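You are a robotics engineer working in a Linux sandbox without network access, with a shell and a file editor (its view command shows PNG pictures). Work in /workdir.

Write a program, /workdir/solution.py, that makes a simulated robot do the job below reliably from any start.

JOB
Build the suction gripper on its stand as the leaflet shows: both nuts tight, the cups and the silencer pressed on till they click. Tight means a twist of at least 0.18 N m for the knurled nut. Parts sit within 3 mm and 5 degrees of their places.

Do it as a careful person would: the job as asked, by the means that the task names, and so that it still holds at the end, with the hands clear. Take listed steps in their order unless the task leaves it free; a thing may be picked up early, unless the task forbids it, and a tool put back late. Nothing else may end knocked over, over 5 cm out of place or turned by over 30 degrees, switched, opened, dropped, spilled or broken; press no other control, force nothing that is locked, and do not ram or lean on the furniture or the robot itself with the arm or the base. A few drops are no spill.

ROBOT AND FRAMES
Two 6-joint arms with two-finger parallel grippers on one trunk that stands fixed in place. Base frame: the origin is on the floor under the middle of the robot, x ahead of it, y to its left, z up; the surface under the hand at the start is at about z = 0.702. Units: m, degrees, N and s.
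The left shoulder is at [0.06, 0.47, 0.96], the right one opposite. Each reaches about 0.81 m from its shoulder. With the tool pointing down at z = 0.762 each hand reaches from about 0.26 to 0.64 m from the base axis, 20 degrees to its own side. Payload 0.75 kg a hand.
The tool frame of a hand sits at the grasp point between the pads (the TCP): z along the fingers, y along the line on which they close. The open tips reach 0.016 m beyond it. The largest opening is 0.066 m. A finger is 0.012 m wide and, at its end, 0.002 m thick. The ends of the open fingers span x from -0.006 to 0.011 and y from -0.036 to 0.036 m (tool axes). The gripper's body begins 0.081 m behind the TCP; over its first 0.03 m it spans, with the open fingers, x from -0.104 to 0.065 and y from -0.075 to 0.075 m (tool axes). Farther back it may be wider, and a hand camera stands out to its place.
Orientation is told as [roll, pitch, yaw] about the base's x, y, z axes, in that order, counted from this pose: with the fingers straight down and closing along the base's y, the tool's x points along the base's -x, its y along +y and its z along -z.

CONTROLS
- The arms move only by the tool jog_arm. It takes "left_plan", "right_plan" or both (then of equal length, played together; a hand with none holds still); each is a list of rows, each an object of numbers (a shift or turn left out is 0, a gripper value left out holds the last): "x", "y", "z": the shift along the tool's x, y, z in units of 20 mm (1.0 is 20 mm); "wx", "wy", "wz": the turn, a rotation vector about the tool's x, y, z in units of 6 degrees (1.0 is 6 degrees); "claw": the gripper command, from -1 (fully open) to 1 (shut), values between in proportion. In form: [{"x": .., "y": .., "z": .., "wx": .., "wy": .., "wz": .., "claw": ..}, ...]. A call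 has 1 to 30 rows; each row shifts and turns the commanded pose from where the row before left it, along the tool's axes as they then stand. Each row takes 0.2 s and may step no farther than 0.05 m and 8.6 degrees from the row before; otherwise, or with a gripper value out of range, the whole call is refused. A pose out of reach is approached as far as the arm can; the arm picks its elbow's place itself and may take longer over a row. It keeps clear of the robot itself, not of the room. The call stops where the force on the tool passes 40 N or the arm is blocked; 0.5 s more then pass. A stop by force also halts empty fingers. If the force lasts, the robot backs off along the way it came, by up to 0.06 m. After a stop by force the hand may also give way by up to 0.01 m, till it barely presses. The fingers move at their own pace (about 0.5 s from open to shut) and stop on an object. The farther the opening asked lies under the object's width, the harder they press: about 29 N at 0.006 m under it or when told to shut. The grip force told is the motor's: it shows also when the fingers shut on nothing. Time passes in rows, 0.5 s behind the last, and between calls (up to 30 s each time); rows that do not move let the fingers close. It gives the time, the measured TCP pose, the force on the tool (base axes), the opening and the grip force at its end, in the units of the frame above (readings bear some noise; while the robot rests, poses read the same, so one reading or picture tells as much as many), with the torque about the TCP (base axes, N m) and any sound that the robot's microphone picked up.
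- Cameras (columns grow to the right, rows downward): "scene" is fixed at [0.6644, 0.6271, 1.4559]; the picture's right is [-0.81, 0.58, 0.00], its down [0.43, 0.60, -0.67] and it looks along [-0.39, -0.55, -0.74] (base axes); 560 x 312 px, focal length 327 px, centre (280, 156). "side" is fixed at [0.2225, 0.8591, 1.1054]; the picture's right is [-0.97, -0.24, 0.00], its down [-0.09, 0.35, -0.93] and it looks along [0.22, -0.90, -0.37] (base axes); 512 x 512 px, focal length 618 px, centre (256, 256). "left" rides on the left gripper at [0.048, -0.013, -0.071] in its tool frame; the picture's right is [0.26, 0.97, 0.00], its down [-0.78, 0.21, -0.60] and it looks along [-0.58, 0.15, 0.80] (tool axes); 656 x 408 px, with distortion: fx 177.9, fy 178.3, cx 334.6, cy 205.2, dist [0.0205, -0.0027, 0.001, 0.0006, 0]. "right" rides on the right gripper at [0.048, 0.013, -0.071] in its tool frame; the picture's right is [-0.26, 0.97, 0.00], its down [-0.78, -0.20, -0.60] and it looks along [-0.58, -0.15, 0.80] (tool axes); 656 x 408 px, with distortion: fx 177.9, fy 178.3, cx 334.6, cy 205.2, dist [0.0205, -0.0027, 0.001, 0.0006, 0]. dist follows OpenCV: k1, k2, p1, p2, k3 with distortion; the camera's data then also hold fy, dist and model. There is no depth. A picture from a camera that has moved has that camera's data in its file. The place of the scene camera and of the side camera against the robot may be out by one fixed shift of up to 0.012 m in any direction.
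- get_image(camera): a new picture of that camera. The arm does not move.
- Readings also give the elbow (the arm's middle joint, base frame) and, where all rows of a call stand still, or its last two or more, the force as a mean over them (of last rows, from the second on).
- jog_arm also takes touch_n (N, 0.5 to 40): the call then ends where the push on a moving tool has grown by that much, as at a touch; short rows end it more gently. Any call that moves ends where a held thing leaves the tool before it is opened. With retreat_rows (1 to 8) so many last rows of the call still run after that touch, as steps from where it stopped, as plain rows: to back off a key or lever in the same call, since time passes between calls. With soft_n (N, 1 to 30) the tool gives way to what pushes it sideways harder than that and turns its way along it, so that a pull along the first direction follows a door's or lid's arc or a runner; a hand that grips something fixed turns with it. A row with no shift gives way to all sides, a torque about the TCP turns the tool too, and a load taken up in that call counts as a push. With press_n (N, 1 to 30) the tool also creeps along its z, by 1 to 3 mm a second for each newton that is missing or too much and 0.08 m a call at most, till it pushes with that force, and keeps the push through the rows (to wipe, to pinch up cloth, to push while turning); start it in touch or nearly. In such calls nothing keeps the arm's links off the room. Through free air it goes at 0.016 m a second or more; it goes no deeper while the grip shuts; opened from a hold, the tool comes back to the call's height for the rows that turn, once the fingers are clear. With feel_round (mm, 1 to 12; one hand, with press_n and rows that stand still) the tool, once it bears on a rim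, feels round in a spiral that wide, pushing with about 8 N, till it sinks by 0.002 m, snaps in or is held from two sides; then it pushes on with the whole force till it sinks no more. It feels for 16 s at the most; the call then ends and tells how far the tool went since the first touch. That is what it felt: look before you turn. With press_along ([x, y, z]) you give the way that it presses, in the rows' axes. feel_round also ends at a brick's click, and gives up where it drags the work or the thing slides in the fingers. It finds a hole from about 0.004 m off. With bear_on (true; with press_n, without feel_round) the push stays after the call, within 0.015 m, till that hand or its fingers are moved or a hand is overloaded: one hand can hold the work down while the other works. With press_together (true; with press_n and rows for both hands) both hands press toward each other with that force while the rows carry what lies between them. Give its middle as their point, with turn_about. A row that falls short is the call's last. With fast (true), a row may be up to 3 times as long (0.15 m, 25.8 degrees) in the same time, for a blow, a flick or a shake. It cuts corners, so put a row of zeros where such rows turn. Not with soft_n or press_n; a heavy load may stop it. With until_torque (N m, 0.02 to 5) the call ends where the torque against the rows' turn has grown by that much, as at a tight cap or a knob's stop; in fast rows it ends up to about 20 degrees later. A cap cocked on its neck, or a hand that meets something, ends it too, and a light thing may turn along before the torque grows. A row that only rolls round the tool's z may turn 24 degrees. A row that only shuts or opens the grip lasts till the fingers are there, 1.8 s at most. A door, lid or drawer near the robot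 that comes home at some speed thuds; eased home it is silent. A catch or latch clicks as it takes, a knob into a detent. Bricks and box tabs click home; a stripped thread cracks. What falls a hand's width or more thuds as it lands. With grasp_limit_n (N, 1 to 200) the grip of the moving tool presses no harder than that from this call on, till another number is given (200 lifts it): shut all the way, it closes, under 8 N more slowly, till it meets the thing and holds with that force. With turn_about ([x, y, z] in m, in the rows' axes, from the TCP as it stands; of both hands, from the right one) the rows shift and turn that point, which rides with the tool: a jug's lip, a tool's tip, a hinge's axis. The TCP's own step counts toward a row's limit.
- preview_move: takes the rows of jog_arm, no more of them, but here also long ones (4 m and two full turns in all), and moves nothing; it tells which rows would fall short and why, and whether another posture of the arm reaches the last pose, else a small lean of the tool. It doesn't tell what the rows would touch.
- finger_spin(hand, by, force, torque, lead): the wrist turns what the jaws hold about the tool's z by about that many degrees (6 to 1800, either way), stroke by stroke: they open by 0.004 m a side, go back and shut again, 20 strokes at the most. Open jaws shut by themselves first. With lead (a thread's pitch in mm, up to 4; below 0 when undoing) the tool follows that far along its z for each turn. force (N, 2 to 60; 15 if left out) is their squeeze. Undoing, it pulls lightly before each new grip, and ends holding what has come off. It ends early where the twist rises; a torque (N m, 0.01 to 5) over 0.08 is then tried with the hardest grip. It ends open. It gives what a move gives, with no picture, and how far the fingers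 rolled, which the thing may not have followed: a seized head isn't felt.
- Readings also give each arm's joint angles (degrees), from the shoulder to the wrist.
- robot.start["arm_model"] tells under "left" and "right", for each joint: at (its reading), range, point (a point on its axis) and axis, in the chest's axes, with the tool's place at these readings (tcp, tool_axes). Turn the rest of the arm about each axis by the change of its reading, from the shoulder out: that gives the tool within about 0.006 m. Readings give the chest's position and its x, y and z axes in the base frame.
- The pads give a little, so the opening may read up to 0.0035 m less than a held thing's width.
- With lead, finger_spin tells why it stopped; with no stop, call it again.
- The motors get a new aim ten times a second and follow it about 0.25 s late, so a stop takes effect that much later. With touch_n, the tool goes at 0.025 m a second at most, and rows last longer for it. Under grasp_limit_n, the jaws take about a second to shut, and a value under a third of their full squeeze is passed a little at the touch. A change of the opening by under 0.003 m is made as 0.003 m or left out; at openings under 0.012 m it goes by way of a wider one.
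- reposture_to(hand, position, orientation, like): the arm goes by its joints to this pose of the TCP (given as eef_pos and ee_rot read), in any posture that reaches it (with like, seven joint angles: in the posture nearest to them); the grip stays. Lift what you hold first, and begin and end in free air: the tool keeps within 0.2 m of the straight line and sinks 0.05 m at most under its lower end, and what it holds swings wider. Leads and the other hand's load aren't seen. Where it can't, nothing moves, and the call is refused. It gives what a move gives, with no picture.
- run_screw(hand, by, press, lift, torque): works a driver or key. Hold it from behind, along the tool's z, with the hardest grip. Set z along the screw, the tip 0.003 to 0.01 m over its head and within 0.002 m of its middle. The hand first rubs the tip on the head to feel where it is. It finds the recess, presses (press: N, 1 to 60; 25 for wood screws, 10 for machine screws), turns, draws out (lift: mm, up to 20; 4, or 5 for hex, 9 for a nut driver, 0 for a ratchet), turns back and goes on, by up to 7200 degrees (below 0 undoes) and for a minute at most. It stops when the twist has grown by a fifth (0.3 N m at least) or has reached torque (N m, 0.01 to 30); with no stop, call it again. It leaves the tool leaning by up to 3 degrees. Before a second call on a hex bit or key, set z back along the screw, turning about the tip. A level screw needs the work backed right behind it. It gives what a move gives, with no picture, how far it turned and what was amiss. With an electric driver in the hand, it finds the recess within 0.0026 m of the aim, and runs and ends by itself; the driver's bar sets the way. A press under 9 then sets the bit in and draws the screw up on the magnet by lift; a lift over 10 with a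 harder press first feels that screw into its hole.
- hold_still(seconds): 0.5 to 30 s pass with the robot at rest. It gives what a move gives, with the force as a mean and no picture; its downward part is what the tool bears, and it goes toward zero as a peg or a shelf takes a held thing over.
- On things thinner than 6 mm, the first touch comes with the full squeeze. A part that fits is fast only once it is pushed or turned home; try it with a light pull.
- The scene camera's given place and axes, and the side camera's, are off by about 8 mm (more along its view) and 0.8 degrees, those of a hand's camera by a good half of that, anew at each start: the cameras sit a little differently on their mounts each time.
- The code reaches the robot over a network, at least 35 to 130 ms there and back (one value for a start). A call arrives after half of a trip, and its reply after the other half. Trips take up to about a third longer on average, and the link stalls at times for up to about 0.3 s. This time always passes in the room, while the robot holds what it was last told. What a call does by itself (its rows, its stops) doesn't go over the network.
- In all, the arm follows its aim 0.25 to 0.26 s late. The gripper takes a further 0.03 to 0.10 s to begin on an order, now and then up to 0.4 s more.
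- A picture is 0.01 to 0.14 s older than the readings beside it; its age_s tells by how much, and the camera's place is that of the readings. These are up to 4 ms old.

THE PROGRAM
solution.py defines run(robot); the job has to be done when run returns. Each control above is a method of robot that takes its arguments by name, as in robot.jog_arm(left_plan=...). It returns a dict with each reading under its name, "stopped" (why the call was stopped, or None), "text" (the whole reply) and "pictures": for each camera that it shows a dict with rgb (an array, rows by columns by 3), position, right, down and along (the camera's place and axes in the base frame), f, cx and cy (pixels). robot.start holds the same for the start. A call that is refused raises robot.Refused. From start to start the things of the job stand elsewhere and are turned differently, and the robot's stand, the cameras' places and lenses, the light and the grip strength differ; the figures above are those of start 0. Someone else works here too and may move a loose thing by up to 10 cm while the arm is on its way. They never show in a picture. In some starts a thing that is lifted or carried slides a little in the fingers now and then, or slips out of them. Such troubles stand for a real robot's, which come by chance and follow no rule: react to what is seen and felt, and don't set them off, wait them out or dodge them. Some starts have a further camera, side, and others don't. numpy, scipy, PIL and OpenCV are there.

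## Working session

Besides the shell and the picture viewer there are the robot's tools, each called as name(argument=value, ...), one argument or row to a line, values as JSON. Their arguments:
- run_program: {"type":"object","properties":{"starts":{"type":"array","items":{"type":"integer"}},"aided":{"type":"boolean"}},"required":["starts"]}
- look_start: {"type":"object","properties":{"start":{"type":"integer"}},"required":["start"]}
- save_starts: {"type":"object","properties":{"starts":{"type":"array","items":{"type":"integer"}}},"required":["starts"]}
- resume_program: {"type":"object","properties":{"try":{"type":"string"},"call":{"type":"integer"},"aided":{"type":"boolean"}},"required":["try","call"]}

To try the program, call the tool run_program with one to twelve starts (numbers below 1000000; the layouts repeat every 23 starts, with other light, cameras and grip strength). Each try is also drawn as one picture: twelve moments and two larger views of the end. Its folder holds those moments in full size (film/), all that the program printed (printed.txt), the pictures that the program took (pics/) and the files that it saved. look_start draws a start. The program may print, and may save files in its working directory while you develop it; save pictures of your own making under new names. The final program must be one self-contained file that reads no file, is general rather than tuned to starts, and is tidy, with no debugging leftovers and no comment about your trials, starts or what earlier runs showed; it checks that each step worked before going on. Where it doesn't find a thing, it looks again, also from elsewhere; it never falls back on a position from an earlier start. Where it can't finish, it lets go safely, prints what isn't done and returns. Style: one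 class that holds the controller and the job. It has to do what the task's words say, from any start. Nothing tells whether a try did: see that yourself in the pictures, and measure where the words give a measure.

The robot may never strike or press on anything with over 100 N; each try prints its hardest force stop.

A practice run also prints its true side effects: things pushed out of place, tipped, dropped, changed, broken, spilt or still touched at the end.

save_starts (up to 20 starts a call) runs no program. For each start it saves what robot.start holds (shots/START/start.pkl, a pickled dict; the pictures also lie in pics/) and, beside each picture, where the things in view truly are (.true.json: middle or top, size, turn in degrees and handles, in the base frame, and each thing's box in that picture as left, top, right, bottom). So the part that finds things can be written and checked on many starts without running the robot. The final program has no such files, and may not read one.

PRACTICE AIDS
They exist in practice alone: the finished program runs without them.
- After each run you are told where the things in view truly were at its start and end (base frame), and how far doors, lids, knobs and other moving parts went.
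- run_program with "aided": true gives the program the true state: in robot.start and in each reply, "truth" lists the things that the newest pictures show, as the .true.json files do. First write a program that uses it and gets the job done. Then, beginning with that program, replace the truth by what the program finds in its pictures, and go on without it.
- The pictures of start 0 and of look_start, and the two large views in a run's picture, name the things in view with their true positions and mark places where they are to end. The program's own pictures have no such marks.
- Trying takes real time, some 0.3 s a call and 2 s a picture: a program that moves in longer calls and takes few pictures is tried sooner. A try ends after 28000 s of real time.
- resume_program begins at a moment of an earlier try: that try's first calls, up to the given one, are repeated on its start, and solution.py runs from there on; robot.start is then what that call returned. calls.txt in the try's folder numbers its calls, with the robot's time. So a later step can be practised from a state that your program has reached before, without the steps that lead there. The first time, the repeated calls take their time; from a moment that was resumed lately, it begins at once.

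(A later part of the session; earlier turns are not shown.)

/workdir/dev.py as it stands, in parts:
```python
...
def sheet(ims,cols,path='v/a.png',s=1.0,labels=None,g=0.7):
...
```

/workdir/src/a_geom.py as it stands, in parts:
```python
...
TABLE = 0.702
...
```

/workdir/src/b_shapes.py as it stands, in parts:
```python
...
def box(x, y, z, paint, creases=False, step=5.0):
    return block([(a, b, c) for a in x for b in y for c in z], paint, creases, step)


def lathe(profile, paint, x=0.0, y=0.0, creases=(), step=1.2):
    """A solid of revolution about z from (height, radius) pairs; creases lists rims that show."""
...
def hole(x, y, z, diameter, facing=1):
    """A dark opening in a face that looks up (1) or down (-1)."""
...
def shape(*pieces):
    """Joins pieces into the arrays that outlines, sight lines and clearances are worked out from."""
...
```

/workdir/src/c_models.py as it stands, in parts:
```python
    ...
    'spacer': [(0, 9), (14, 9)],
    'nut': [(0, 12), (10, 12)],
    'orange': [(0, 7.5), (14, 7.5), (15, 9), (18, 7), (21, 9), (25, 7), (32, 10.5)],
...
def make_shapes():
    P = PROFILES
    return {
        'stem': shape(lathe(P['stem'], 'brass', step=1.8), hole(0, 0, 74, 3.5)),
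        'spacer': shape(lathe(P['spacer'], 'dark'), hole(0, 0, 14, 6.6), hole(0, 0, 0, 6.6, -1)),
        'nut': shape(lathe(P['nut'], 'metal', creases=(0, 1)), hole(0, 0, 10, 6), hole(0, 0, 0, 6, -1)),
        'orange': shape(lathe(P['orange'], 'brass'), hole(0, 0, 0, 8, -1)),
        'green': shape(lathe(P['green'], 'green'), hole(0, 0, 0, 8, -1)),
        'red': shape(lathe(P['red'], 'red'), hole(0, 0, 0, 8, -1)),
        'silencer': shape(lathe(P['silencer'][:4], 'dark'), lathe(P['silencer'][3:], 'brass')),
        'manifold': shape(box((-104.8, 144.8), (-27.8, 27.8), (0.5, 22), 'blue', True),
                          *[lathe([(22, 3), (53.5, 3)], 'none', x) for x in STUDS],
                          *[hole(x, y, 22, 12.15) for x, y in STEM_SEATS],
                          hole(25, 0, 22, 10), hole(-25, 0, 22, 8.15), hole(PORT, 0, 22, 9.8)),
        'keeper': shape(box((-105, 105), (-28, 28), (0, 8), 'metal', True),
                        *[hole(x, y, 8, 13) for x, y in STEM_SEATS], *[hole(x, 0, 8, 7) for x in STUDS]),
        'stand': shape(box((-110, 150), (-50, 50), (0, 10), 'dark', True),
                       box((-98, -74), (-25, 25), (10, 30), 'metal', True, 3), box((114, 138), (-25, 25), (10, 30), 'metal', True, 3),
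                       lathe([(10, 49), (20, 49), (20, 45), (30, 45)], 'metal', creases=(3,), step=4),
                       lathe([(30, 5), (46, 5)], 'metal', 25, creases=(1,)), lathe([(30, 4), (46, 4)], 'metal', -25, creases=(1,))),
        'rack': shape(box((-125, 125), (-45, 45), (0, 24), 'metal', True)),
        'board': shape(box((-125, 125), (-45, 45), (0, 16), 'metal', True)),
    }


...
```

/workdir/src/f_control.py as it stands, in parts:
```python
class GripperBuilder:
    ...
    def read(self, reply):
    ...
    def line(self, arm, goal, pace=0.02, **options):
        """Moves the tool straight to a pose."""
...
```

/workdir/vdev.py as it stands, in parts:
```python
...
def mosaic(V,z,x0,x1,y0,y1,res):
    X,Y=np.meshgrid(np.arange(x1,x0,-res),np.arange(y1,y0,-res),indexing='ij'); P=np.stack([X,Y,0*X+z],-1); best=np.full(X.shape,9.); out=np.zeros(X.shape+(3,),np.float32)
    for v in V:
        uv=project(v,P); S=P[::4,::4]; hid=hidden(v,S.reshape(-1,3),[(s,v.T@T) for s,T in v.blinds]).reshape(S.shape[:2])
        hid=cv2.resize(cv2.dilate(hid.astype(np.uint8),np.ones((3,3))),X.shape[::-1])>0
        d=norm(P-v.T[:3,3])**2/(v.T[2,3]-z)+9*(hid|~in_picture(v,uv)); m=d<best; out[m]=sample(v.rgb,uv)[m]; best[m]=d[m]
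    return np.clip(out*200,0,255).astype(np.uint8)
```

```bash
cd /workdir && cat src/f_control.py devrun.py mk.sh vdev.py e3.py
```

```text
class GripperBuilder:
    """Tracks both arms and all parts from the hand cameras, and builds the gripper."""

    def __init__(self, robot):
        self.robot, self.things, self.cov, self.reply = robot, [], np.zeros((0, 0)), robot.start
        self.arms = [self.make_arm(name, side) for name, side in (('left', 1), ('right', -1))]
        self.read(robot.start)
        for arm in self.arms:
            arm.command = arm.q.copy()
            arm.nominal = arm.mount = inverse(arm.reading) @ camera_pose(robot.start['pictures'][arm.name])

    # ------------------------------------------------------------ what is known, and how well

    def allot(self, cov):
        """Gives six new places in the joint covariance of arms, cameras and things."""
        slots = len(self.cov) + np.arange(6)
        self.cov = np.pad(self.cov, (0, 6))
        self.cov[np.ix_(slots, slots)] = cov
        return slots

    def make_arm(self, name, side):
        start = self.robot.start
        return Record(name=name, side=side, held=None, q=None, claw=-1.0, offset=np.zeros(6), play=np.zeros(6),
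                      shoulder=np.add(start['chest position'], start['arm_model'][name]['point'][1]),
                      offset_slots=self.allot(np.diag(np.radians([1.2, 0.6, 0.6, 2.5, 2.0, 3.5]) ** 2)),
                      play_slots=self.allot(PLAY), mount_slots=self.allot(spread(4, 0.4)))

    def read(self, reply):
        self.reply = reply
        for arm in self.arms:
            roll, pitch, yaw = np.radians(reply[arm.name + '_ee_rot'])
            arm.reading = frame(spin(2, yaw) @ spin(1, pitch) @ spin(0, roll) @ DOWNWARD, reply[arm.name + '_eef_pos'])
            arm.width = reply[arm.name + '_grip_width']
            q = np.radians(np.delete(reply[arm.name + '_joint angles'], 2)) * [-arm.side, 1, 1, -arm.side, 1, -arm.side]
            if arm.q is not None:
                keep = np.exp(-norm(q - arm.q) / (40 * DEG))
                arm.play *= keep
                self.cov[arm.play_slots] *= keep
                self.cov[:, arm.play_slots] *= keep
                self.cov[np.ix_(arm.play_slots, arm.play_slots)] += PLAY * (1 - keep ** 2)
            arm.q = q

    def tool(self, arm):
        """Where the tool truly is."""
        told, true = linkage(arm.shoulder, np.array([arm.q, arm.q + arm.offset + arm.play])).T
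        return true @ inverse(told) @ arm.reading

    def joints(self, arm, T):
        """The joint readings at which the tool is truly at a pose."""
        return joint_angles(arm.shoulder, T) - arm.offset - arm.play

    def where(self, thing):
        return thing.T if thing.holder is None else self.tool(thing.holder) @ thing.T

    def middle(self, thing):
        return apply(self.where(thing), thing.shape.centre)

    def add(self, kind, T, cov):
        thing = Record(kind=kind, shape=SHAPES[kind], T=T, holder=None, seat=None, lost=False, slots=self.allot(cov))
        self.things.append(thing)
        return thing

    def reset(self, thing, T, cov, parent=None):
        """Starts a thing's estimate afresh, tied to that of a parent if it sits on one."""
        thing.T = T
        self.cov[thing.slots] = self.cov[:, thing.slots] = 0
        if parent is not None:
            carry = lever(np.eye(3), self.middle(thing) - self.middle(parent))
            self.cov[thing.slots] = carry @ self.cov[parent.slots]
            self.cov[:, thing.slots] = self.cov[:, parent.slots] @ carry.T
        self.cov[np.ix_(thing.slots, thing.slots)] += cov

    def sensitivity(self, arm, thing, centre):
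        """How each error moves a thing (or with None, the fingers) against an arm's camera."""
        H, tool = np.zeros((6, len(self.cov))), self.tool(arm)
        H[:, arm.mount_slots] = -lever(tool[:3, :3], centre - apply(tool, arm.mount[:3, 3]))
        if thing is not None:
            H[:, thing.slots] = lever(np.eye(3) if thing.holder is None else self.tool(thing.holder)[:3, :3], np.zeros(3))
            for carrier, sign in ((arm, -1), (thing.holder, 1)):
                if carrier is not None:
                    J = sign * jacobian(carrier.shoulder, carrier.q + carrier.offset, centre)
                    H[:, carrier.offset_slots] += J
                    H[:, carrier.play_slots] += J
        return H

    def absorb(self, H, prior, found):
        """Spreads what a fit has found over everything that is estimated."""
        gain = self.cov @ H.T @ np.linalg.inv(prior)
        self.cov -= gain @ (prior - found.cov) @ gain.T
        self.cov = (self.cov + self.cov.T) / 2
        change = gain @ found.step
        for arm in self.arms:
            arm.offset += change[arm.offset_slots]
            arm.play += change[arm.play_slots]
            arm.mount = twist(change[arm.mount_slots], arm.mount[:3, 3]) @ arm.mount
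        for thing in self.things:
            thing.T = twist(change[thing.slots], apply(thing.T, thing.shape.centre)) @ thing.T

    # ------------------------------------------------------------ looking

    def snap(self, arm, picture=None):
        picture = picture or self.robot.get_image(camera=arm.name)['pictures'][arm.name]
        arm.reading = camera_pose(picture) @ inverse(arm.nominal)
        view = make_view(picture, None)
        view.arm = arm
        return self.aim(view)

    def aim(self, view):
        """Gives a view of the present moment the best estimate of its camera's pose."""
        arm = view.arm
        view.T = self.tool(arm) @ arm.mount
        view.blinds = [(s, inverse(arm.mount) @ T) for s, T in fingers(arm.width)]
        return view

    def bodies(self, *but):
        return [(t.shape, self.where(t)) for t in self.things if not t.lost and all(t is not b for b in but)]

    def track(self, view, thing, least=0.6):
        """Fits a thing in a view and, if it is there, improves all estimates by that."""
        centre = self.middle(thing)
        H = self.sensitivity(view.arm, thing, centre)
        prior = H @ self.cov @ H.T + spread(0.15, 0.1)
        found = fit(view, [(thing.shape, self.where(thing))], self.bodies(thing), centre, prior)
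        found.good = found.count >= 20 and found.share >= least and found.step @ np.linalg.solve(prior, found.step) < 40
        if found.good:
            self.absorb(H, prior, found)
            self.aim(view)
        return found

    def calibrate(self, view):
        """Finds how a camera sits on its mount from the fingers in its picture."""
        arm, tool = view.arm, self.tool(view.arm)
        H = self.sensitivity(arm, None, view.T[:3, 3])
        prior = H @ self.cov @ H.T + spread(0.1, 0.05)
        view.blinds = []
        found = fit(view, [(s, tool @ T) for s, T in fingers(arm.width)], [], view.T[:3, 3], prior)
        if found.share > 0.75:
            self.absorb(H, prior, found)
        self.aim(view)
        return found.share > 0.75

    # ------------------------------------------------------------ moving

    def jog(self, arm, commands, **options):
        """Sends joint commands as rows, up to thirty a call; tells whether all of them ran."""
        for first in range(0, len(commands), 30):
            path = linkage(arm.shoulder, np.array([arm.command, *commands[first:first + 30]])).T
            rows = [dict(row_between(A, B), claw=arm.claw) for A, B in zip(path, path[1:])]
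            self.read(self.robot.jog_arm(**{arm.name + '_plan': rows}, **options))
            arm.command = np.array(commands[first:first + 30][-1])
            if self.reply['stopped'] or 'out of reach' in self.reply['text']:
                arm.command = arm.q.copy()
                return False
        return True

    def follow(self, arm, waypoints, pace=0.04, turn=8 * DEG, **options):
        """Takes the joint readings through waypoints, leading them by the slack that friction leaves."""
        here, commands = arm.q, []
        lead = np.clip(arm.command - arm.q, -DEAD_BAND, DEAD_BAND)
        arm.command = last = arm.q + lead
        for q in waypoints:
            lead = lead + (np.sign(q - here) * DEAD_BAND - lead) * np.clip(np.abs(q - here) / (0.12 * DEG) - 0.3, 0, 1)
            poses = linkage(arm.shoulder, np.linspace(last, q + lead, 9)).T
            steps = np.array([difference(B, A) for A, B in zip(poses, poses[1:])])
            count = int(8 * max(norm(steps[:, :3]).max() / pace, norm(steps[:, 3:]).max() / turn)) + 1
            commands += list(np.linspace(last, q + lead, count + 1)[1:])
            here, last = q, q + lead
        return self.jog(arm, commands, **options)

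    def line(self, arm, goal, pace=0.02, **options):
        """Moves the tool straight to a pose."""
        start = self.tool(arm)
        step = difference(goal, start)
        count = int(max(norm(step[:3]) / min(pace, 0.02), norm(step[3:]) / (7 * DEG))) + 1
        poses = np.array([twist(step * k / count, start[:3, 3]) @ start for k in range(count + 1)])
        q = self.joints(arm, poses)
        return self.follow(arm, q[1:] - q[0] + arm.q, pace * 2, **options)

    def grip(self, arm, opening, **options):
        arm.claw = float(np.clip(1 - 2 * opening / WIDEST, -1, 1))
        self.jog(arm, [arm.command], **options)


# ---- development harness
import pickle, time, os, traceback
np.set_printoptions(suppress=True, linewidth=200, precision=2)
SC = np.array([1e3] * 3 + [1 / DEG] * 3)
class Tap:
    def __init__(s, robot): s._r = robot; s.start = robot.start; s.Refused = robot.Refused; s.log = []; s.tag = ''; s.truth = robot.start.get('truth')
    def __getattr__(s, name):
        def call(**kw):
            r = getattr(s._r, name)(**kw); s.log.append(dict(name=name, kw=kw, r=r, tag=s.tag))
            if r.get('truth'): s.truth = r['truth']
            return r
        return call
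    def save(s): pickle.dump((s.start, s.log), open('tap.pkl', 'wb'))
def run(robot):
    tap = Tap(robot); t0 = time.time()
    try: experiment(tap)
    except Exception: traceback.print_exc(); print(traceback.format_exc())
    tap.save(); print('calls', len(tap.log), 'real', round(time.time() - t0), 'cpu', round(time.process_time()))
#!/bin/bash
# mk.sh [experiment.py] : builds solution.py
cd /workdir
if [ -n "$1" ]; then cat src/[a-y]_*.py devrun.py "$@" > solution.py; else cat src/[a-z]_*.py > solution.py; fi
python3 -c "import ast;ast.parse(open('solution.py').read())" && wc -l solution.py
import os,sys,time,pickle,glob,json
os.environ.setdefault('OMP_NUM_THREADS','1'); os.environ.setdefault('OPENBLAS_NUM_THREADS','1')
for f in sorted(glob.glob('/workdir/src/[a-e]_*.py')): exec(compile(open(f).read(),f,'exec'))
from dev import sheet,log,gam,truth,loadpic
np.set_printoptions(suppress=True,linewidth=220,precision=2)
def rpose(r,h):
    a=np.array(r[h+'_ee_rot'])*DEG; return frame(spin(2,a[2])@spin(1,a[1])@spin(0,a[0])@np.diag([-1.,1,-1]),r[h+'_eef_pos'])
def draw(view,bodies,others=[],s=3,crop=True,edges=None,pad=12):
    e=edges or visible_edges(view,bodies,others)
    im=np.clip(view.rgb*190,0,255).astype(np.uint8)
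    lo,hi=np.zeros(2,int),np.array(im.shape[1::-1])
    if crop and len(e.pixels): lo=np.maximum(e.pixels.min(0)-pad,0).astype(int); hi=np.minimum(e.pixels.max(0)+pad,hi).astype(int)
    if s>20: s=s/max(hi-lo)
    im=cv2.resize(im[lo[1]:hi[1],lo[0]:hi[0]],None,fx=s,fy=s,interpolation=cv2.INTER_CUBIC)
    for i,u in enumerate(e.pixels):
        ok=e.found[i] if hasattr(e,'found') else True
        cv2.circle(im,tuple(np.rint(((u-lo+.5)*s-.5)*8).astype(int)),8,(0,255,0) if ok else (255,0,255),-1,cv2.LINE_AA,3)
    return im
def blinds(mount,w):
    return [(FINGERS[s],inverse(mount)@frame(None,(0,s*w/2,0))) for s in(1,-1)]
def mounts(L):
    out={}
    for h in('left','right'):
        its=[l for l in L if l['kind']=='pic' and l['tag']=='claw' and l['h']==h and l['r'][h+'_grip_width']>0.02]
        M0=inverse(rpose(its[0]['r'],h))@camera_pose(its[0]['pic']); M=M0; cov=spread(4,.4)
        for l in its:
            v=make_view(l['pic'],M); w=l['r'][h+'_grip_width']
            r=fit(v,[(FINGERS[s],frame(None,(0,s*w/2,0))) for s in(1,-1)],[],M[:3,3],cov)
            if r.share>.8: M=inverse(r.motion)@M; cov=r.cov*1.5
        out[h]=M
    return out
SC=np.array([1e3]*3+[1/DEG]*3)
for f in ['']: exec(compile(''.join(open(f).read() for f in sorted(glob.glob('/workdir/src/[f-y]_*.py'))),'cls','exec'))
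def tap(run): return pickle.load(open(f'/workdir/runs/{run}/tap.pkl','rb'))
def pics(run,tag=None): return [(list(l['r']['pictures'].values())[0]) for l in tap(run)[1] if l['name']=='get_image' and (tag is None or l['tag'] in tag)]
KIND={'gripper manifold':'manifold','keeper plate':'keeper','suction stem':'stem','spacer':'spacer','green suction cup':'green','red suction cup':'red','orange suction cup':'orange','knurled nut':'nut'}
def tpose(t):
    k=KIND[t['name']]; c=np.array(t['centre']); R=spin(2,t['yaw']*DEG)
    if k in('manifold','keeper','stem','spacer') and t['tilt']<3: c[2]=t['foot_top_z'][0]; return frame(R,c-R@[.02*(k=='manifold'),0,0])
def replay(run,each=None):
    st,L=tap(run); b=GripperBuilder(Record(start=st)); arms={a.name:a for a in b.arms}; views=[]
    for a in b.arms: b.calibrate(b.snap(a,st['pictures'][a.name]))
    for t in st['truth']:
        if KIND[t['name']] in('manifold','keeper'): b.add(KIND[t['name']],tpose(t),spread(np.array([.4,.4,.2]),np.array([.02,.02,.3])))
    def see(a,p,tag):
        v=b.snap(a,p); b.calibrate(v); v.res=[b.track(v,t) for t in b.things]; v.q=a.q; v.reading=a.reading; v.width=a.width; v.tag=tag
        if tag!='claw': views.append(v)
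    for a in b.arms: see(a,st['pictures'][a.name],'start')
    for l in L:
        if l['name']=='get_image': h=l['kw']['camera']; see(arms[h],l['r']['pictures'][h],l['tag'])
        else: b.read(l['r'])
    for v in views:
        a=v.arm; a.q,a.reading,a.width,a.play=v.q,v.reading,v.width,np.zeros(6); b.aim(v)
    return b,views
def ortho(v,z,x0,x1,y0,y1,res):
    X,Y=np.meshgrid(np.arange(x1,x0,-res),np.arange(y1,y0,-res),indexing='ij'); P=np.stack([X,Y,0*X+z],-1); uv=project(v,P)
    return np.clip(sample(v.rgb,uv)*190*in_picture(v,uv)[...,None],0,255).astype(np.uint8)
def mosaic(V,z,x0,x1,y0,y1,res):
    X,Y=np.meshgrid(np.arange(x1,x0,-res),np.arange(y1,y0,-res),indexing='ij'); P=np.stack([X,Y,0*X+z],-1); best=np.full(X.shape,9.); out=np.zeros(X.shape+(3,),np.float32)
    for v in V:
        uv=project(v,P); S=P[::4,::4]; hid=hidden(v,S.reshape(-1,3),[(s,v.T@T) for s,T in v.blinds]).reshape(S.shape[:2])
        hid=cv2.resize(cv2.dilate(hid.astype(np.uint8),np.ones((3,3))),X.shape[::-1])>0
        d=norm(P-v.T[:3,3])**2/(v.T[2,3]-z)+9*(hid|~in_picture(v,uv)); m=d<best; out[m]=sample(v.rgb,uv)[m]; best[m]=d[m]
    return np.clip(out*200,0,255).astype(np.uint8)
def experiment(robot):
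    b=GripperBuilder(robot); tr=robot.start['truth']
    k=np.array([t for t in tr if 'keeper' in t['name']][0]['centre'])
    for arm in b.arms: b.calibrate(b.snap(arm,robot.start['pictures'][arm.name]))
    def go(arm,T,tag):
        q=b.joints(arm,T)
        if leeway(q)<0: print('far',tag,T[:3,3]); return
        b.follow(arm,[q]); robot.tag=tag; v=b.snap(arm); robot.tag=''; return v
    def reach(arm,p,head=0):
        for back in np.arange(0,0.3,0.01):
            out=unit((p-arm.shoulder)*[1,1,0]); T=pointing(p-out*back,head,-10*DEG+back*4)
            if leeway(b.joints(arm,T))>.03: return T
    L,R=b.arms
    go(R,pointing((0.30,-0.42,0.9),0,-10*DEG),'s')
    go(L,pointing((0.30,0.42,0.9),0,-10*DEG),'s')
    for arm in(R,L):
        s=arm.side; b.grip(arm,0.04); robot.tag='claw'; print(b.calibrate(b.snap(arm))); b.grip(arm,0.066)
        go(arm,reach(arm,np.array((0.30,s*0.13,0.9))),'s')
        go(arm,reach(arm,np.array((k[0],s*0.1+k[1]+0.23,0.89))),'s')
        go(arm,reach(arm,np.array((k[0]-0.06,s*0.05+k[1]+0.23,0.85)),-s*0.9),'c')
        go(arm,reach(arm,np.array((k[0]+0.02,s*0.36+k[1]+0.23,0.9))),'s')
```

```bash
cd /workdir && cat calib.py t9.py t8.py dev.py fake.py; cat start0/pics/000_scene.json; ls shots/0 shots/0/pics; python3 -c "
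import json;d=json.load(open('shots/0/pics/000_right.true.json'));print(json.dumps(d)[:1500])"
```

```text
from vdev import *
from scipy.spatial import cKDTree
def measure(v,B,others,span,width):
    e=visible_edges(v,B,others)
    if len(e.points)<5: return None
    places,strength=edge_peaks(edge_steps(v,e,span))
    pick=np.argmax(np.sqrt(strength)*np.exp(-.5*(places/(1.5*width))**2),1); rows=np.arange(len(pick))
    e.miss=places[rows,pick]; sure=np.minimum(strength[rows,pick],3)/3
    e.w=sure*np.maximum(1-(e.miss/(2*width))**2,0)**2/.25; e.found=(sure>0)&(abs(e.miss)<1)
    return e
def allpts(v,B):
    eye=v.T[:3,3]; return np.vstack([apply(T,outline(s,(eye-T[:3,3])@T[:3,:3])[:,:3]) for s,T in B])
def calib(items,make,P,sig,groups,gcov,widths=(3,2,1.5,1,.8,.8),centre=None,verbose=True):
    """items: Records(view,group,...); make(P,item)->(bodies,others); the camera of each group gets a twist about item.centre"""
    names=list(sig); P0=dict(P); n=len(names); G=len(groups)
    for width in widths:
        H=np.zeros((n+6*G,)*2); g=np.zeros(n+6*G); tot=0; ss=0; cnt=0
        cache={}
        for it in items:
            B,O=make(P,it); v=it.view; k=it.group
            v.T=inverse(twist(groups[k],it.centre))@it.T0
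            e=measure(v,B,O,int(2*width+2),width); it.e=e
            if e is None: continue
            J=np.zeros((len(e.w),n+6))
            for j,name in enumerate(names):
                Q=dict(P); Q[name]+=0.01
                pts=allpts(v,make(Q,it)[0]); d,i=cKDTree(pts).query(e.points)
                J[:,j]=np.where(d<1e-4,((pts[i]-e.points)*e.slopes).sum(1)/0.01,0)
            M=twist(groups[k],it.centre); s=e.slopes@M[:3,:3].T
            J[:,n:]=np.c_[s,np.cross((e.points-it.centre)@M[:3,:3].T,s)]
            idx=np.r_[np.arange(n),n+6*k+np.arange(6)]
            H[np.ix_(idx,idx)]+=J.T@(J*e.w[:,None]); g[idx]+=J.T@(e.w*e.miss); tot+=len(e.w); cnt+=e.found.sum(); ss+=(e.miss[e.found]**2).sum()
        for j,name in enumerate(names): H[j,j]+=1/sig[name]**2; g[j]-=(P[name]-P0[name])/sig[name]**2
        pr=np.linalg.inv(gcov)
        for k in range(G): s=slice(n+6*k,n+6*k+6); H[s,s]+=pr; g[s]-=pr@groups[k]
        d=np.linalg.solve(H,g)
        for j,name in enumerate(names): P[name]+=d[j]
        groups+=d[n:].reshape(-1,6)
        if verbose: print(width,'share %.3f rms %.3f'%(cnt/tot,np.sqrt(ss/cnt)),{k:round(float(P[k]),2) for k in names})
    C=np.linalg.inv(H); print('sd',{k:round(float(np.sqrt(C[j,j])),2) for j,k in enumerate(names)})
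    return P
from calib import *
import functools
D=pickle.load(open('/tmp/D.pkl','rb'))
def level(T): return frame(spin(2,np.arctan2(T[1,0],T[0,0])),(T[0,3],T[1,3],TABLE))
def cached(f):
    g=functools.lru_cache(100)(lambda t:f(Record(**dict(t)))); return lambda P:g(tuple(P.items()))
def run(kind,ids,mk,P,sig,skip=(),fine=True):
    items=[];T={}
    for s,d in D.items():
        if s in skip: continue
        T[s]=level(d.T[kind])
        for i in ids: v=Record(**vars(d.V[i])); items.append(Record(view=v,T0=v.T.copy(),centre=T[s][:3,3],group=len(T)-1,s=s,O=[(t.shape,t.T) for t in d.things]))
    make=lambda P,it:([(mk(P),T[it.s])],it.O)
    g=np.zeros((len(T),6)); calib(items,make,P,sig,g,spread(np.array([9,9,.3]),np.array([.05,.05,2])),widths=(3,3,2,2,1.5,1.2),verbose=False)
    print({k:round(float(v),1) for k,v in P.items()})
    for k,s in enumerate(T): T[s]=level(twist(g[k],T[s][:3,3])@T[s]); D[s].T[kind]=T[s]
    if fine:
        for k,it in enumerate(items): it.group=k; it.centre=T[it.s][:3,3]
        calib(items,make,P,sig,np.zeros((len(items),6)),spread(.7,.2),widths=(1.5,1,.8,.8),verbose=False); print({k:round(float(v),1) for k,v in P.items()})
    return items
stand=cached(lambda p:shape(box((p.x0,p.x1),(-p.w,p.w),(0,p.h),'dark',True),
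   box((p.a0,p.a1),(-p.rw,p.rw),(p.h,p.rh),'metal',True,3),box((p.b0,p.b1),(-p.rw,p.rw),(p.h,p.rh),'metal',True,3),
   lathe([(p.h,p.r1),(p.h1,p.r1),(p.h1,p.r2),(p.h2,p.r2)],'metal',creases=(1,3),step=4)))
plate=cached(lambda p:shape(box((-p.l,p.l),(-p.w,p.w),(0,p.h),'metal',True)))
if __name__=='__main__':
    P=dict(x0=-110,x1=150,w=50,h=10,a0=-102,a1=-78,b0=112,b1=136,rw=24,rh=30,r1=47,h1=22,r2=42,h2=30)
    it=run('stand',(5,6,9,10),stand,P,{k:2 for k in P})
    out=[draw(i.view,None,s=480,edges=i.e) for i in it[16:24]]
    P=dict(l=122,w=43,h=16); it=run('board',(5,7),plate,P,{k:2 for k in P}); out+=[draw(i.view,None,s=480,edges=i.e) for i in it[:4:2]]
    P=dict(l=122,w=43,h=24); it=run('rack',(9,11),plate,P,{k:2 for k in P},skip=(2,6,10)); out+=[draw(i.view,None,s=480,edges=i.e) for i in it[1:5:2]]
    sheet(out,4,g=1); pickle.dump(D,open('/tmp/D2.pkl','wb'))
    for s in D: print(s,[(D[s].T[k][:2,3]*1000,round(np.arctan2(D[s].T[k][1,0],D[s].T[k][0,0])/DEG,1)) for k in('stand',)])
from vdev import *
D={}
for s in (1,2,4,5,6,7,8,9,10,11):
    b,V=replay(f'006_start{s}'); D[s]=Record(V=V,things=b.things,T={})
    for kind,ids in(('stand',(5,6,9,10)),('board',(5,7)),('rack',(9,11))):
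        out=[]
        for i in ids:
            v=V[i]; t=time.time(); G=plate_guesses(v,SHAPES[kind],TABLE); t=time.time()-t
            R=[(fit(v,[(SHAPES[kind],T)],b.bodies(),T[:3,3],spread(np.array([4,4,1]),np.array([.3,.3,2]))),T) for T in G]
            k=int(np.argmax([r.share*min(r.count,150) for r,T in R])); r,T=R[k]; T=r.motion@T; out.append((r.share*r.count,T))
            print(s,kind,i,k,'%.2f %d'%(r.share,r.count),T[:3,3]*1000,'%.1f'%(np.arctan2(T[1,0],T[0,0])/DEG),end=' | ')
        print(); D[s].T[kind]=max(out,key=lambda o:o[0])[1]
print(t)
pickle.dump(D,open('/tmp/D.pkl','wb'))
import json, pickle, glob, numpy as np, cv2
from scipy.spatial.transform import Rotation as Rot
def loadpic(path):
    d=json.load(open(path.replace('.png','.json')))
    d={k:(np.array(v) if isinstance(v,list) else v) for k,v in d.items()}
    d['rgb']=cv2.imread(path)[:,:,::-1].copy(); return d
def proj(p,X):
    R=np.array([p['right'],p['down'],p['along']]); c=(np.asarray(X)-p['position'])@R.T
    z=np.where(c[...,2]>1e-3,c[...,2],np.nan); x=c[...,0]/z; y=c[...,1]/z
    if 'dist' in p:
        k1,k2,p1,p2,k3=p['dist']; r=x*x+y*y; r=np.where(r<6,r,np.nan); g=1+k1*r+k2*r*r
        x,y=x*g+2*p1*x*y+p2*(r+2*x*x), y*g+p1*(r+2*y*y)+2*p2*x*y
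    return np.stack([p['f']*x+p['cx'],p.get('fy',p['f'])*y+p['cy']],-1)
def ortho(p,z,x0,x1,y0,y1,res):
    xs=np.arange(x1,x0,-res); ys=np.arange(y1,y0,-res)
    X,Y=np.meshgrid(xs,ys,indexing='ij')
    uv=np.nan_to_num(proj(p,np.stack([X,Y,0*X+z],-1)),nan=-10).astype(np.float32)
    return cv2.remap(p['rgb'],uv[...,0],uv[...,1],cv2.INTER_CUBIC)
def gam(im,g=0.7): return (255*(im/255.)**g).astype(np.uint8)
def truth(s):
    return json.load(open(f'/workdir/shots/{s%23}/pics/000_scene.true.json'))['things']
def sheet(ims,cols,path='v/a.png',s=1.0,labels=None,g=0.7):
    out=[]
    for i,im in enumerate(ims):
        im=cv2.resize(gam(im,g)[:,:,::-1],None,fx=s,fy=s,interpolation=cv2.INTER_CUBIC if s>1 else cv2.INTER_AREA).copy()
        cv2.putText(im,str(labels[i] if labels else i),(4,18),0,0.55,(0,255,255),1); out.append(im)
    H=max(o.shape[0] for o in out); W=max(o.shape[1] for o in out)
    out=[cv2.copyMakeBorder(o,0,H-o.shape[0],0,W-o.shape[1],0) for o in out]
    while len(out)%cols: out.append(out[0]*0)
    cv2.imwrite(path,np.vstack([np.hstack(out[i:i+cols]) for i in range(0,len(out),cols)]))
def log(run): return pickle.load(open(f'runs/{run}/log.pkl','rb'))
def K(p): return np.array([[p['f'],0,p['cx']],[0,p.get('fy',p['f']),p['cy']],[0,0,1.]])
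def setpose(p,rv,tv):
    R=cv2.Rodrigues(rv)[0]; q=dict(p); q['position']=(-R.T@tv).ravel(); q['right'],q['down'],q['along']=R; return q
def grid(im,x0,x1,y0,y1,res,step=0.01):
    im=im.copy()
    for x in np.arange(np.ceil(x0/step),np.floor(x1/step)+1):
        for y in np.arange(np.ceil(y0/step),np.floor(y1/step)+1):
            c=(int(round((y1-y*step)/res)),int(round((x1-x*step)/res)))
            big=(x%5==0 and y%5==0)
            cv2.circle(im,c,2 if big else 1,(255,0,0) if big else (255,255,0),-1)
    return im
def pnp(p,X,uv):
    R=np.array([p['right'],p['down'],p['along']]); rv=cv2.Rodrigues(R)[0]; tv=(-R@p['position']).reshape(3,1)
    ok,rv,tv=cv2.solvePnP(np.array(X,float),np.array(uv,float),K(p),p.get('dist',np.zeros(5)),rv,tv,True); return setpose(p,rv,tv)
def back(q,uv,z):
    n=cv2.undistortPoints(np.array(uv,float).reshape(-1,1,2),K(q),q.get('dist',np.zeros(5))).reshape(-1,2)
    d=n[:,:1]*q['right']+n[:,1:]*q['down']+q['along']; return q['position']+d*((z-q['position'][2])/d[:,2:])
# kinematic stand-in, only to catch coding errors
from vdev import *
class Fake:
    class Refused(Exception): pass
    def __init__(s,n):
        s.start=pickle.load(open(f'/workdir/shots/{n}/start.pkl','rb')); s.start['truth']=truth(n); s.T={h:rpose(s.start,h) for h in('left','right')}; s.w={h:.066 for h in s.T}
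    def reply(s):
        from scipy.spatial.transform import Rotation as Rot
        r=dict(stopped=None,text='',time_s=0)
        for h,sd in(('left',1),('right',-1)):
            T=s.T[h]; q=joint_angles(np.array([.06,.47*sd,.96]),T)*[-sd,1,1,-sd,1,-sd]/DEG
            r.update({h+'_eef_pos':T[:3,3].copy(),h+'_ee_rot':Rot.from_matrix(T[:3,:3]@DOWNWARD).as_euler('xyz',True),h+'_joint angles':np.insert(q,2,0),h+'_grip_width':s.w[h],h+'_wrist_force':[0,0,0],h+'_moment':[0,0,0],h+'_grip_force':0})
        return r
    def jog_arm(s,**kw):
        for h in s.T:
            for r in kw.get(h+'_plan',[]):
                d=np.array([r.get(k,0) for k in('x','y','z')])*.02; w=np.array([r.get(k,0) for k in('wx','wy','wz')])*6*DEG
                assert norm(d)<=.05 and norm(w)<=8.6*DEG,(d,w); s.T[h]=s.T[h]@frame(rotation(w),d); s.w[h]=(1-r['claw'])*.033
        return s.reply()
    def get_image(s,camera):
        p=dict(s.start['pictures'][camera]); C=s.T[camera]@inverse(rpose(s.start,camera))@camera_pose(p)
        p.update(position=C[:3,3],right=C[:3,0],down=C[:3,1],along=C[:3,2]); return dict(pictures={camera:p})
if __name__=='__main__':
    os.chdir('/tmp'); g={}; exec(open('/workdir/solution.py').read(),g)
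    for n in map(int,sys.argv[1:]): g['run'](Fake(n))
{"position": [0.6644, 0.6271, 1.4559], "right": [-0.814, 0.5808, 0.0], "down": [0.4311, 0.6042, -0.6701], "along": [-0.3892, -0.5455, -0.7423], "f": 327.2, "cx": 280.0, "cy": 156.0, "age_s": 0.089}shots/0:
pics
start.pkl

shots/0/pics:
000_left.json
000_left.png
000_left.true.json
000_right.json
000_right.png
000_right.true.json
000_scene.json
000_scene.png
000_scene.true.json
000_side.json
000_side.png
000_side.true.json
{"time_s": 0.0, "things": [{"name": "gripper manifold", "centre": [0.422, 0.272, 0.729], "size": [0.25, 0.056, 0.054], "yaw": 0.0, "tilt": 0, "foot_top_z": [0.702, 0.755], "box": [460, 51, 521, 158]}, {"name": "keeper plate", "centre": [0.431, -0.184, 0.72], "size": [0.21, 0.056, 0.008], "yaw": -3.0, "tilt": 0, "foot_top_z": [0.716, 0.724], "box": [258, 142, 310, 219]}, {"name": "suction stem", "centre": [0.375, 0.414, 0.745], "size": [0.018, 0.018, 0.074], "yaw": -98.0, "tilt": 0, "foot_top_z": [0.708, 0.782], "box": [571, 77, 619, 90]}, {"name": "suction stem", "centre": [0.369, 0.366, 0.745], "size": [0.018, 0.018, 0.074], "yaw": -98.0, "tilt": 0, "foot_top_z": [0.708, 0.782], "box": [543, 82, 585, 96]}, {"name": "suction stem", "centre": [0.425, 0.407, 0.745], "size": [0.018, 0.018, 0.074], "yaw": -98.0, "tilt": 0, "foot_top_z": [0.708, 0.782], "box": [554, 109, 595, 123]}, {"name": "suction stem", "centre": [0.419, 0.359, 0.745], "size": [0.018, 0.018, 0.074], "yaw": -98.0, "tilt": 0, "foot_top_z": [0.708, 0.782], "box": [528, 113, 564, 127]}, {"name": "suction stem", "centre": [0.474, 0.4, 0.745], "size": [0.018, 0.018, 0.074], "yaw": -98.0, "tilt": 0, "foot_top_z": [0.708, 0.782], "box": [540, 135, 575, 151]}, {"name": "suction stem", "centre": [0.468, 0.353, 0.745], "size": [0.018, 0.018, 0.074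], "yaw": -98.0, "tilt": 0, "foot_top_z": [0.708, 0.782], "box": [516, 138, 547, 154]}, {"name": "spacer", "centre": [0.524, 0.394, 0.733], "size": [0.018, 0.018, 0.014], "yaw":
```

View /workdir/start0/pics/000_side.png

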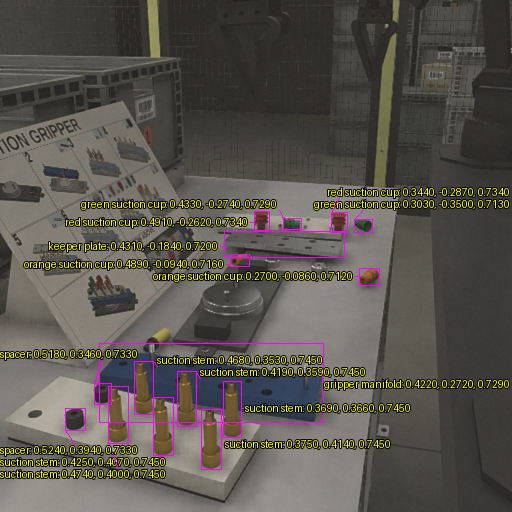

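```bash
cd /workdir && python3 - <<'E'
import re
s=open('src/c_models.py').read()
a=s.index("        'stand': shape("); b=s.index("    }\n\n\nSHAPES")
s=s[:a]+"""        'stand': shape(box((-110, 150), (-50, 50), (0, 10), 'dark', True),
                       *[box((x - 12, x + 12), (-22, 22), (10, 30), 'metal', True, 3) for x in (-90, 125)],
                       lathe([(10, 45), (20, 45), (20, 41.5), (30, 41.5)], 'metal', creases=(1, 3), step=4),
                       lathe([(30, 5), (46, 5)], 'metal', 25, creases=(1,)),
                       lathe([(30, 4), (46, 4)], 'metal', -25, creases=(1,))),
        'rack': shape(box((-122, 122), (-44, 44), (0, 24), 'metal', True)),
        'board': shape(box((-122, 122), (-44, 44), (0, 16), 'metal', True)),
"""+s[b:]
s=s.replace("'nut': [(0, 12), (10, 12)]","'nut': [(0, 13), (14, 13)]").replace("hole(0, 0, 10, 6), hole(0, 0, 0, 6, -1)","hole(0, 0, 14, 6), hole(0, 0, 0, 6, -1)")
open('src/c_models.py','w').write(s)
E
cat > t10.py <<'E'
from vdev import *
D=pickle.load(open('/tmp/D2.pkl','rb'))
out=[]
for s in (1,4,9,11):
    d=D[s]
    for i in (5,6,9): out.append(np.clip(d.V[i].rgb*200,0,255).astype(np.uint8))
sheet(out,3,g=1,s=.8)
E
python3 t10.py
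```

```text
(no output)
```

View /workdir/v/a.png

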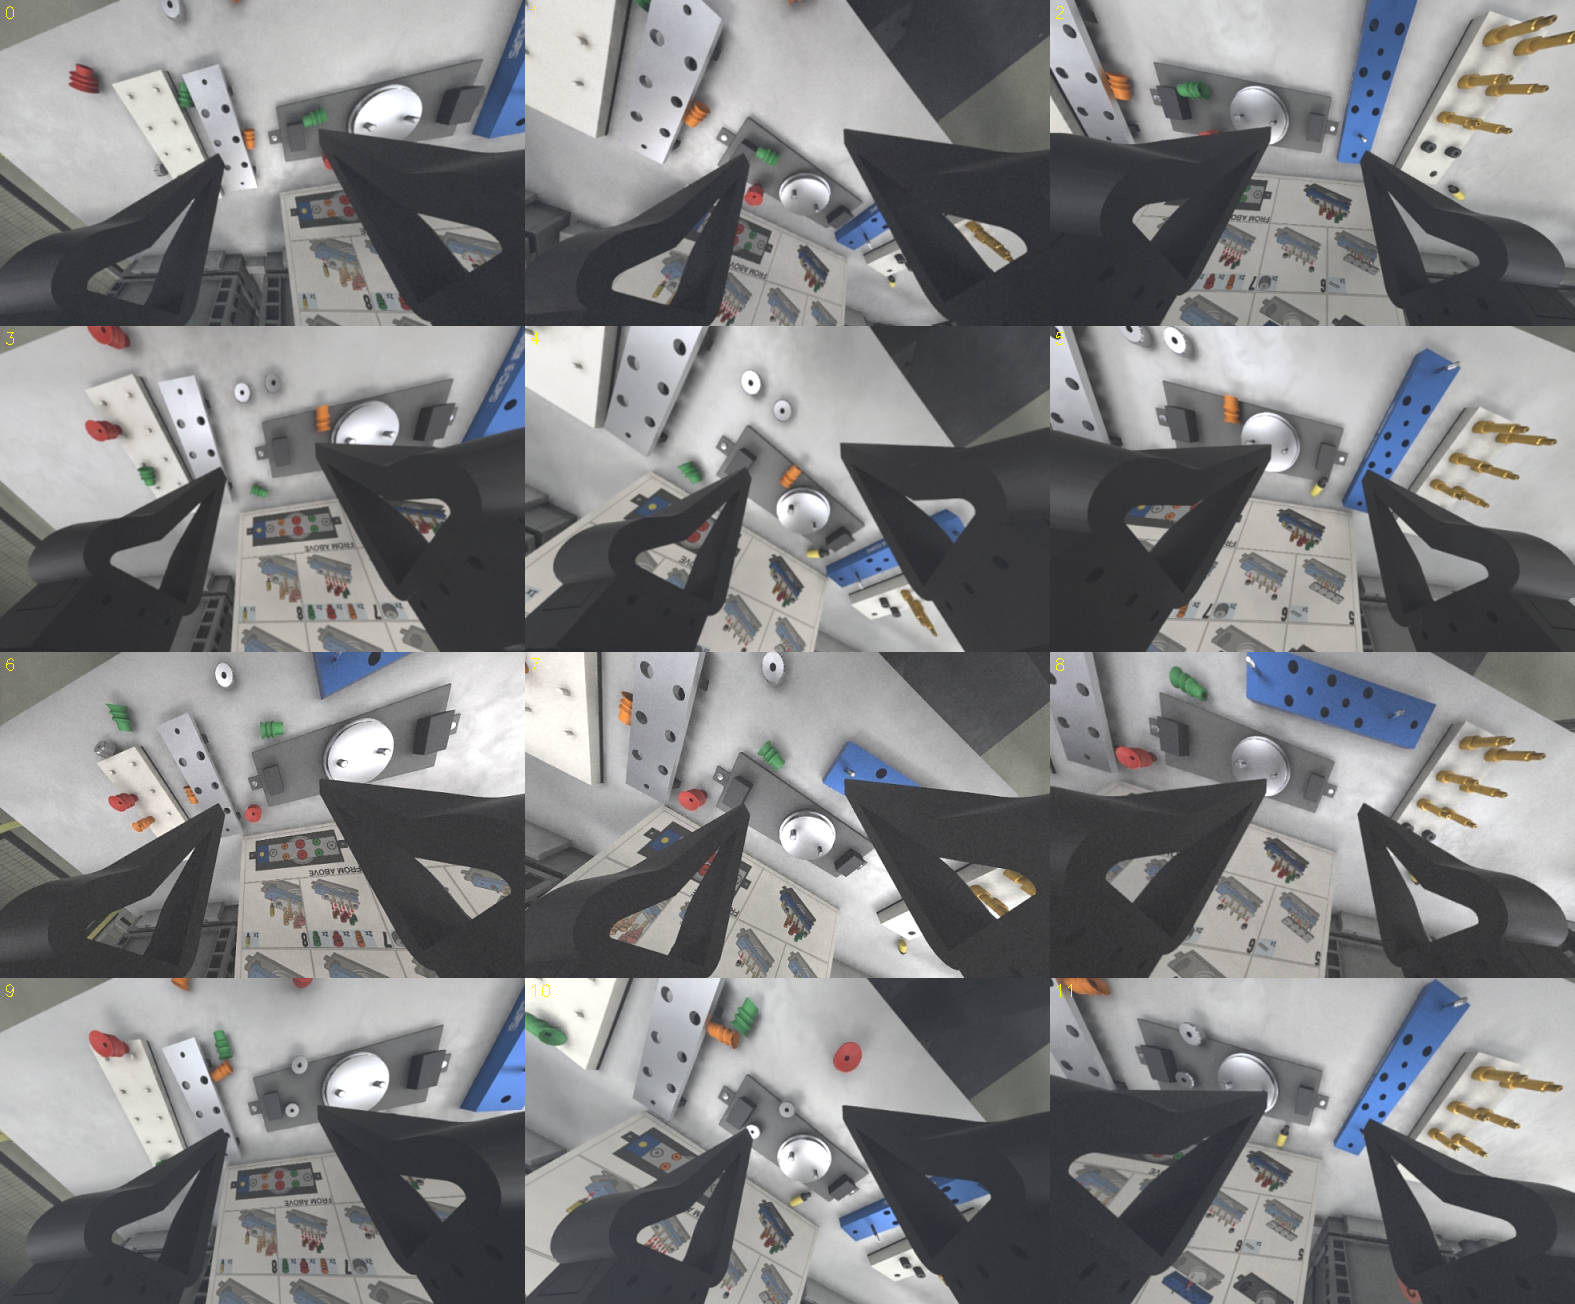

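```bash
cd /workdir && cat > t11.py <<'E'
from vdev import *
D=pickle.load(open('/tmp/D2.pkl','rb'))
out=[]
for s in (1,2,4,5,6,7,8,9,10,11):
    d=D[s]; p=d.T['stand'][:3,3]
    im=mosaic([d.V[i] for i in (5,6,9,10)],TABLE,p[0]-.06,p[0]+.2,p[1]-.3,p[1]+.3,.001)
    for x in range(0,260,20): cv2.line(im,(0,x),(8,x),(255,0,0),1); cv2.line(im,(295,x),(305,x),(255,0,0),1)
    for y in range(0,600,50): cv2.line(im,(y,95),(y,105),(255,0,0),1)
    out.append(im)
sheet(out,2,g=1,s=1.2)
E
python3 t11.py
```

```text
(no output)
```

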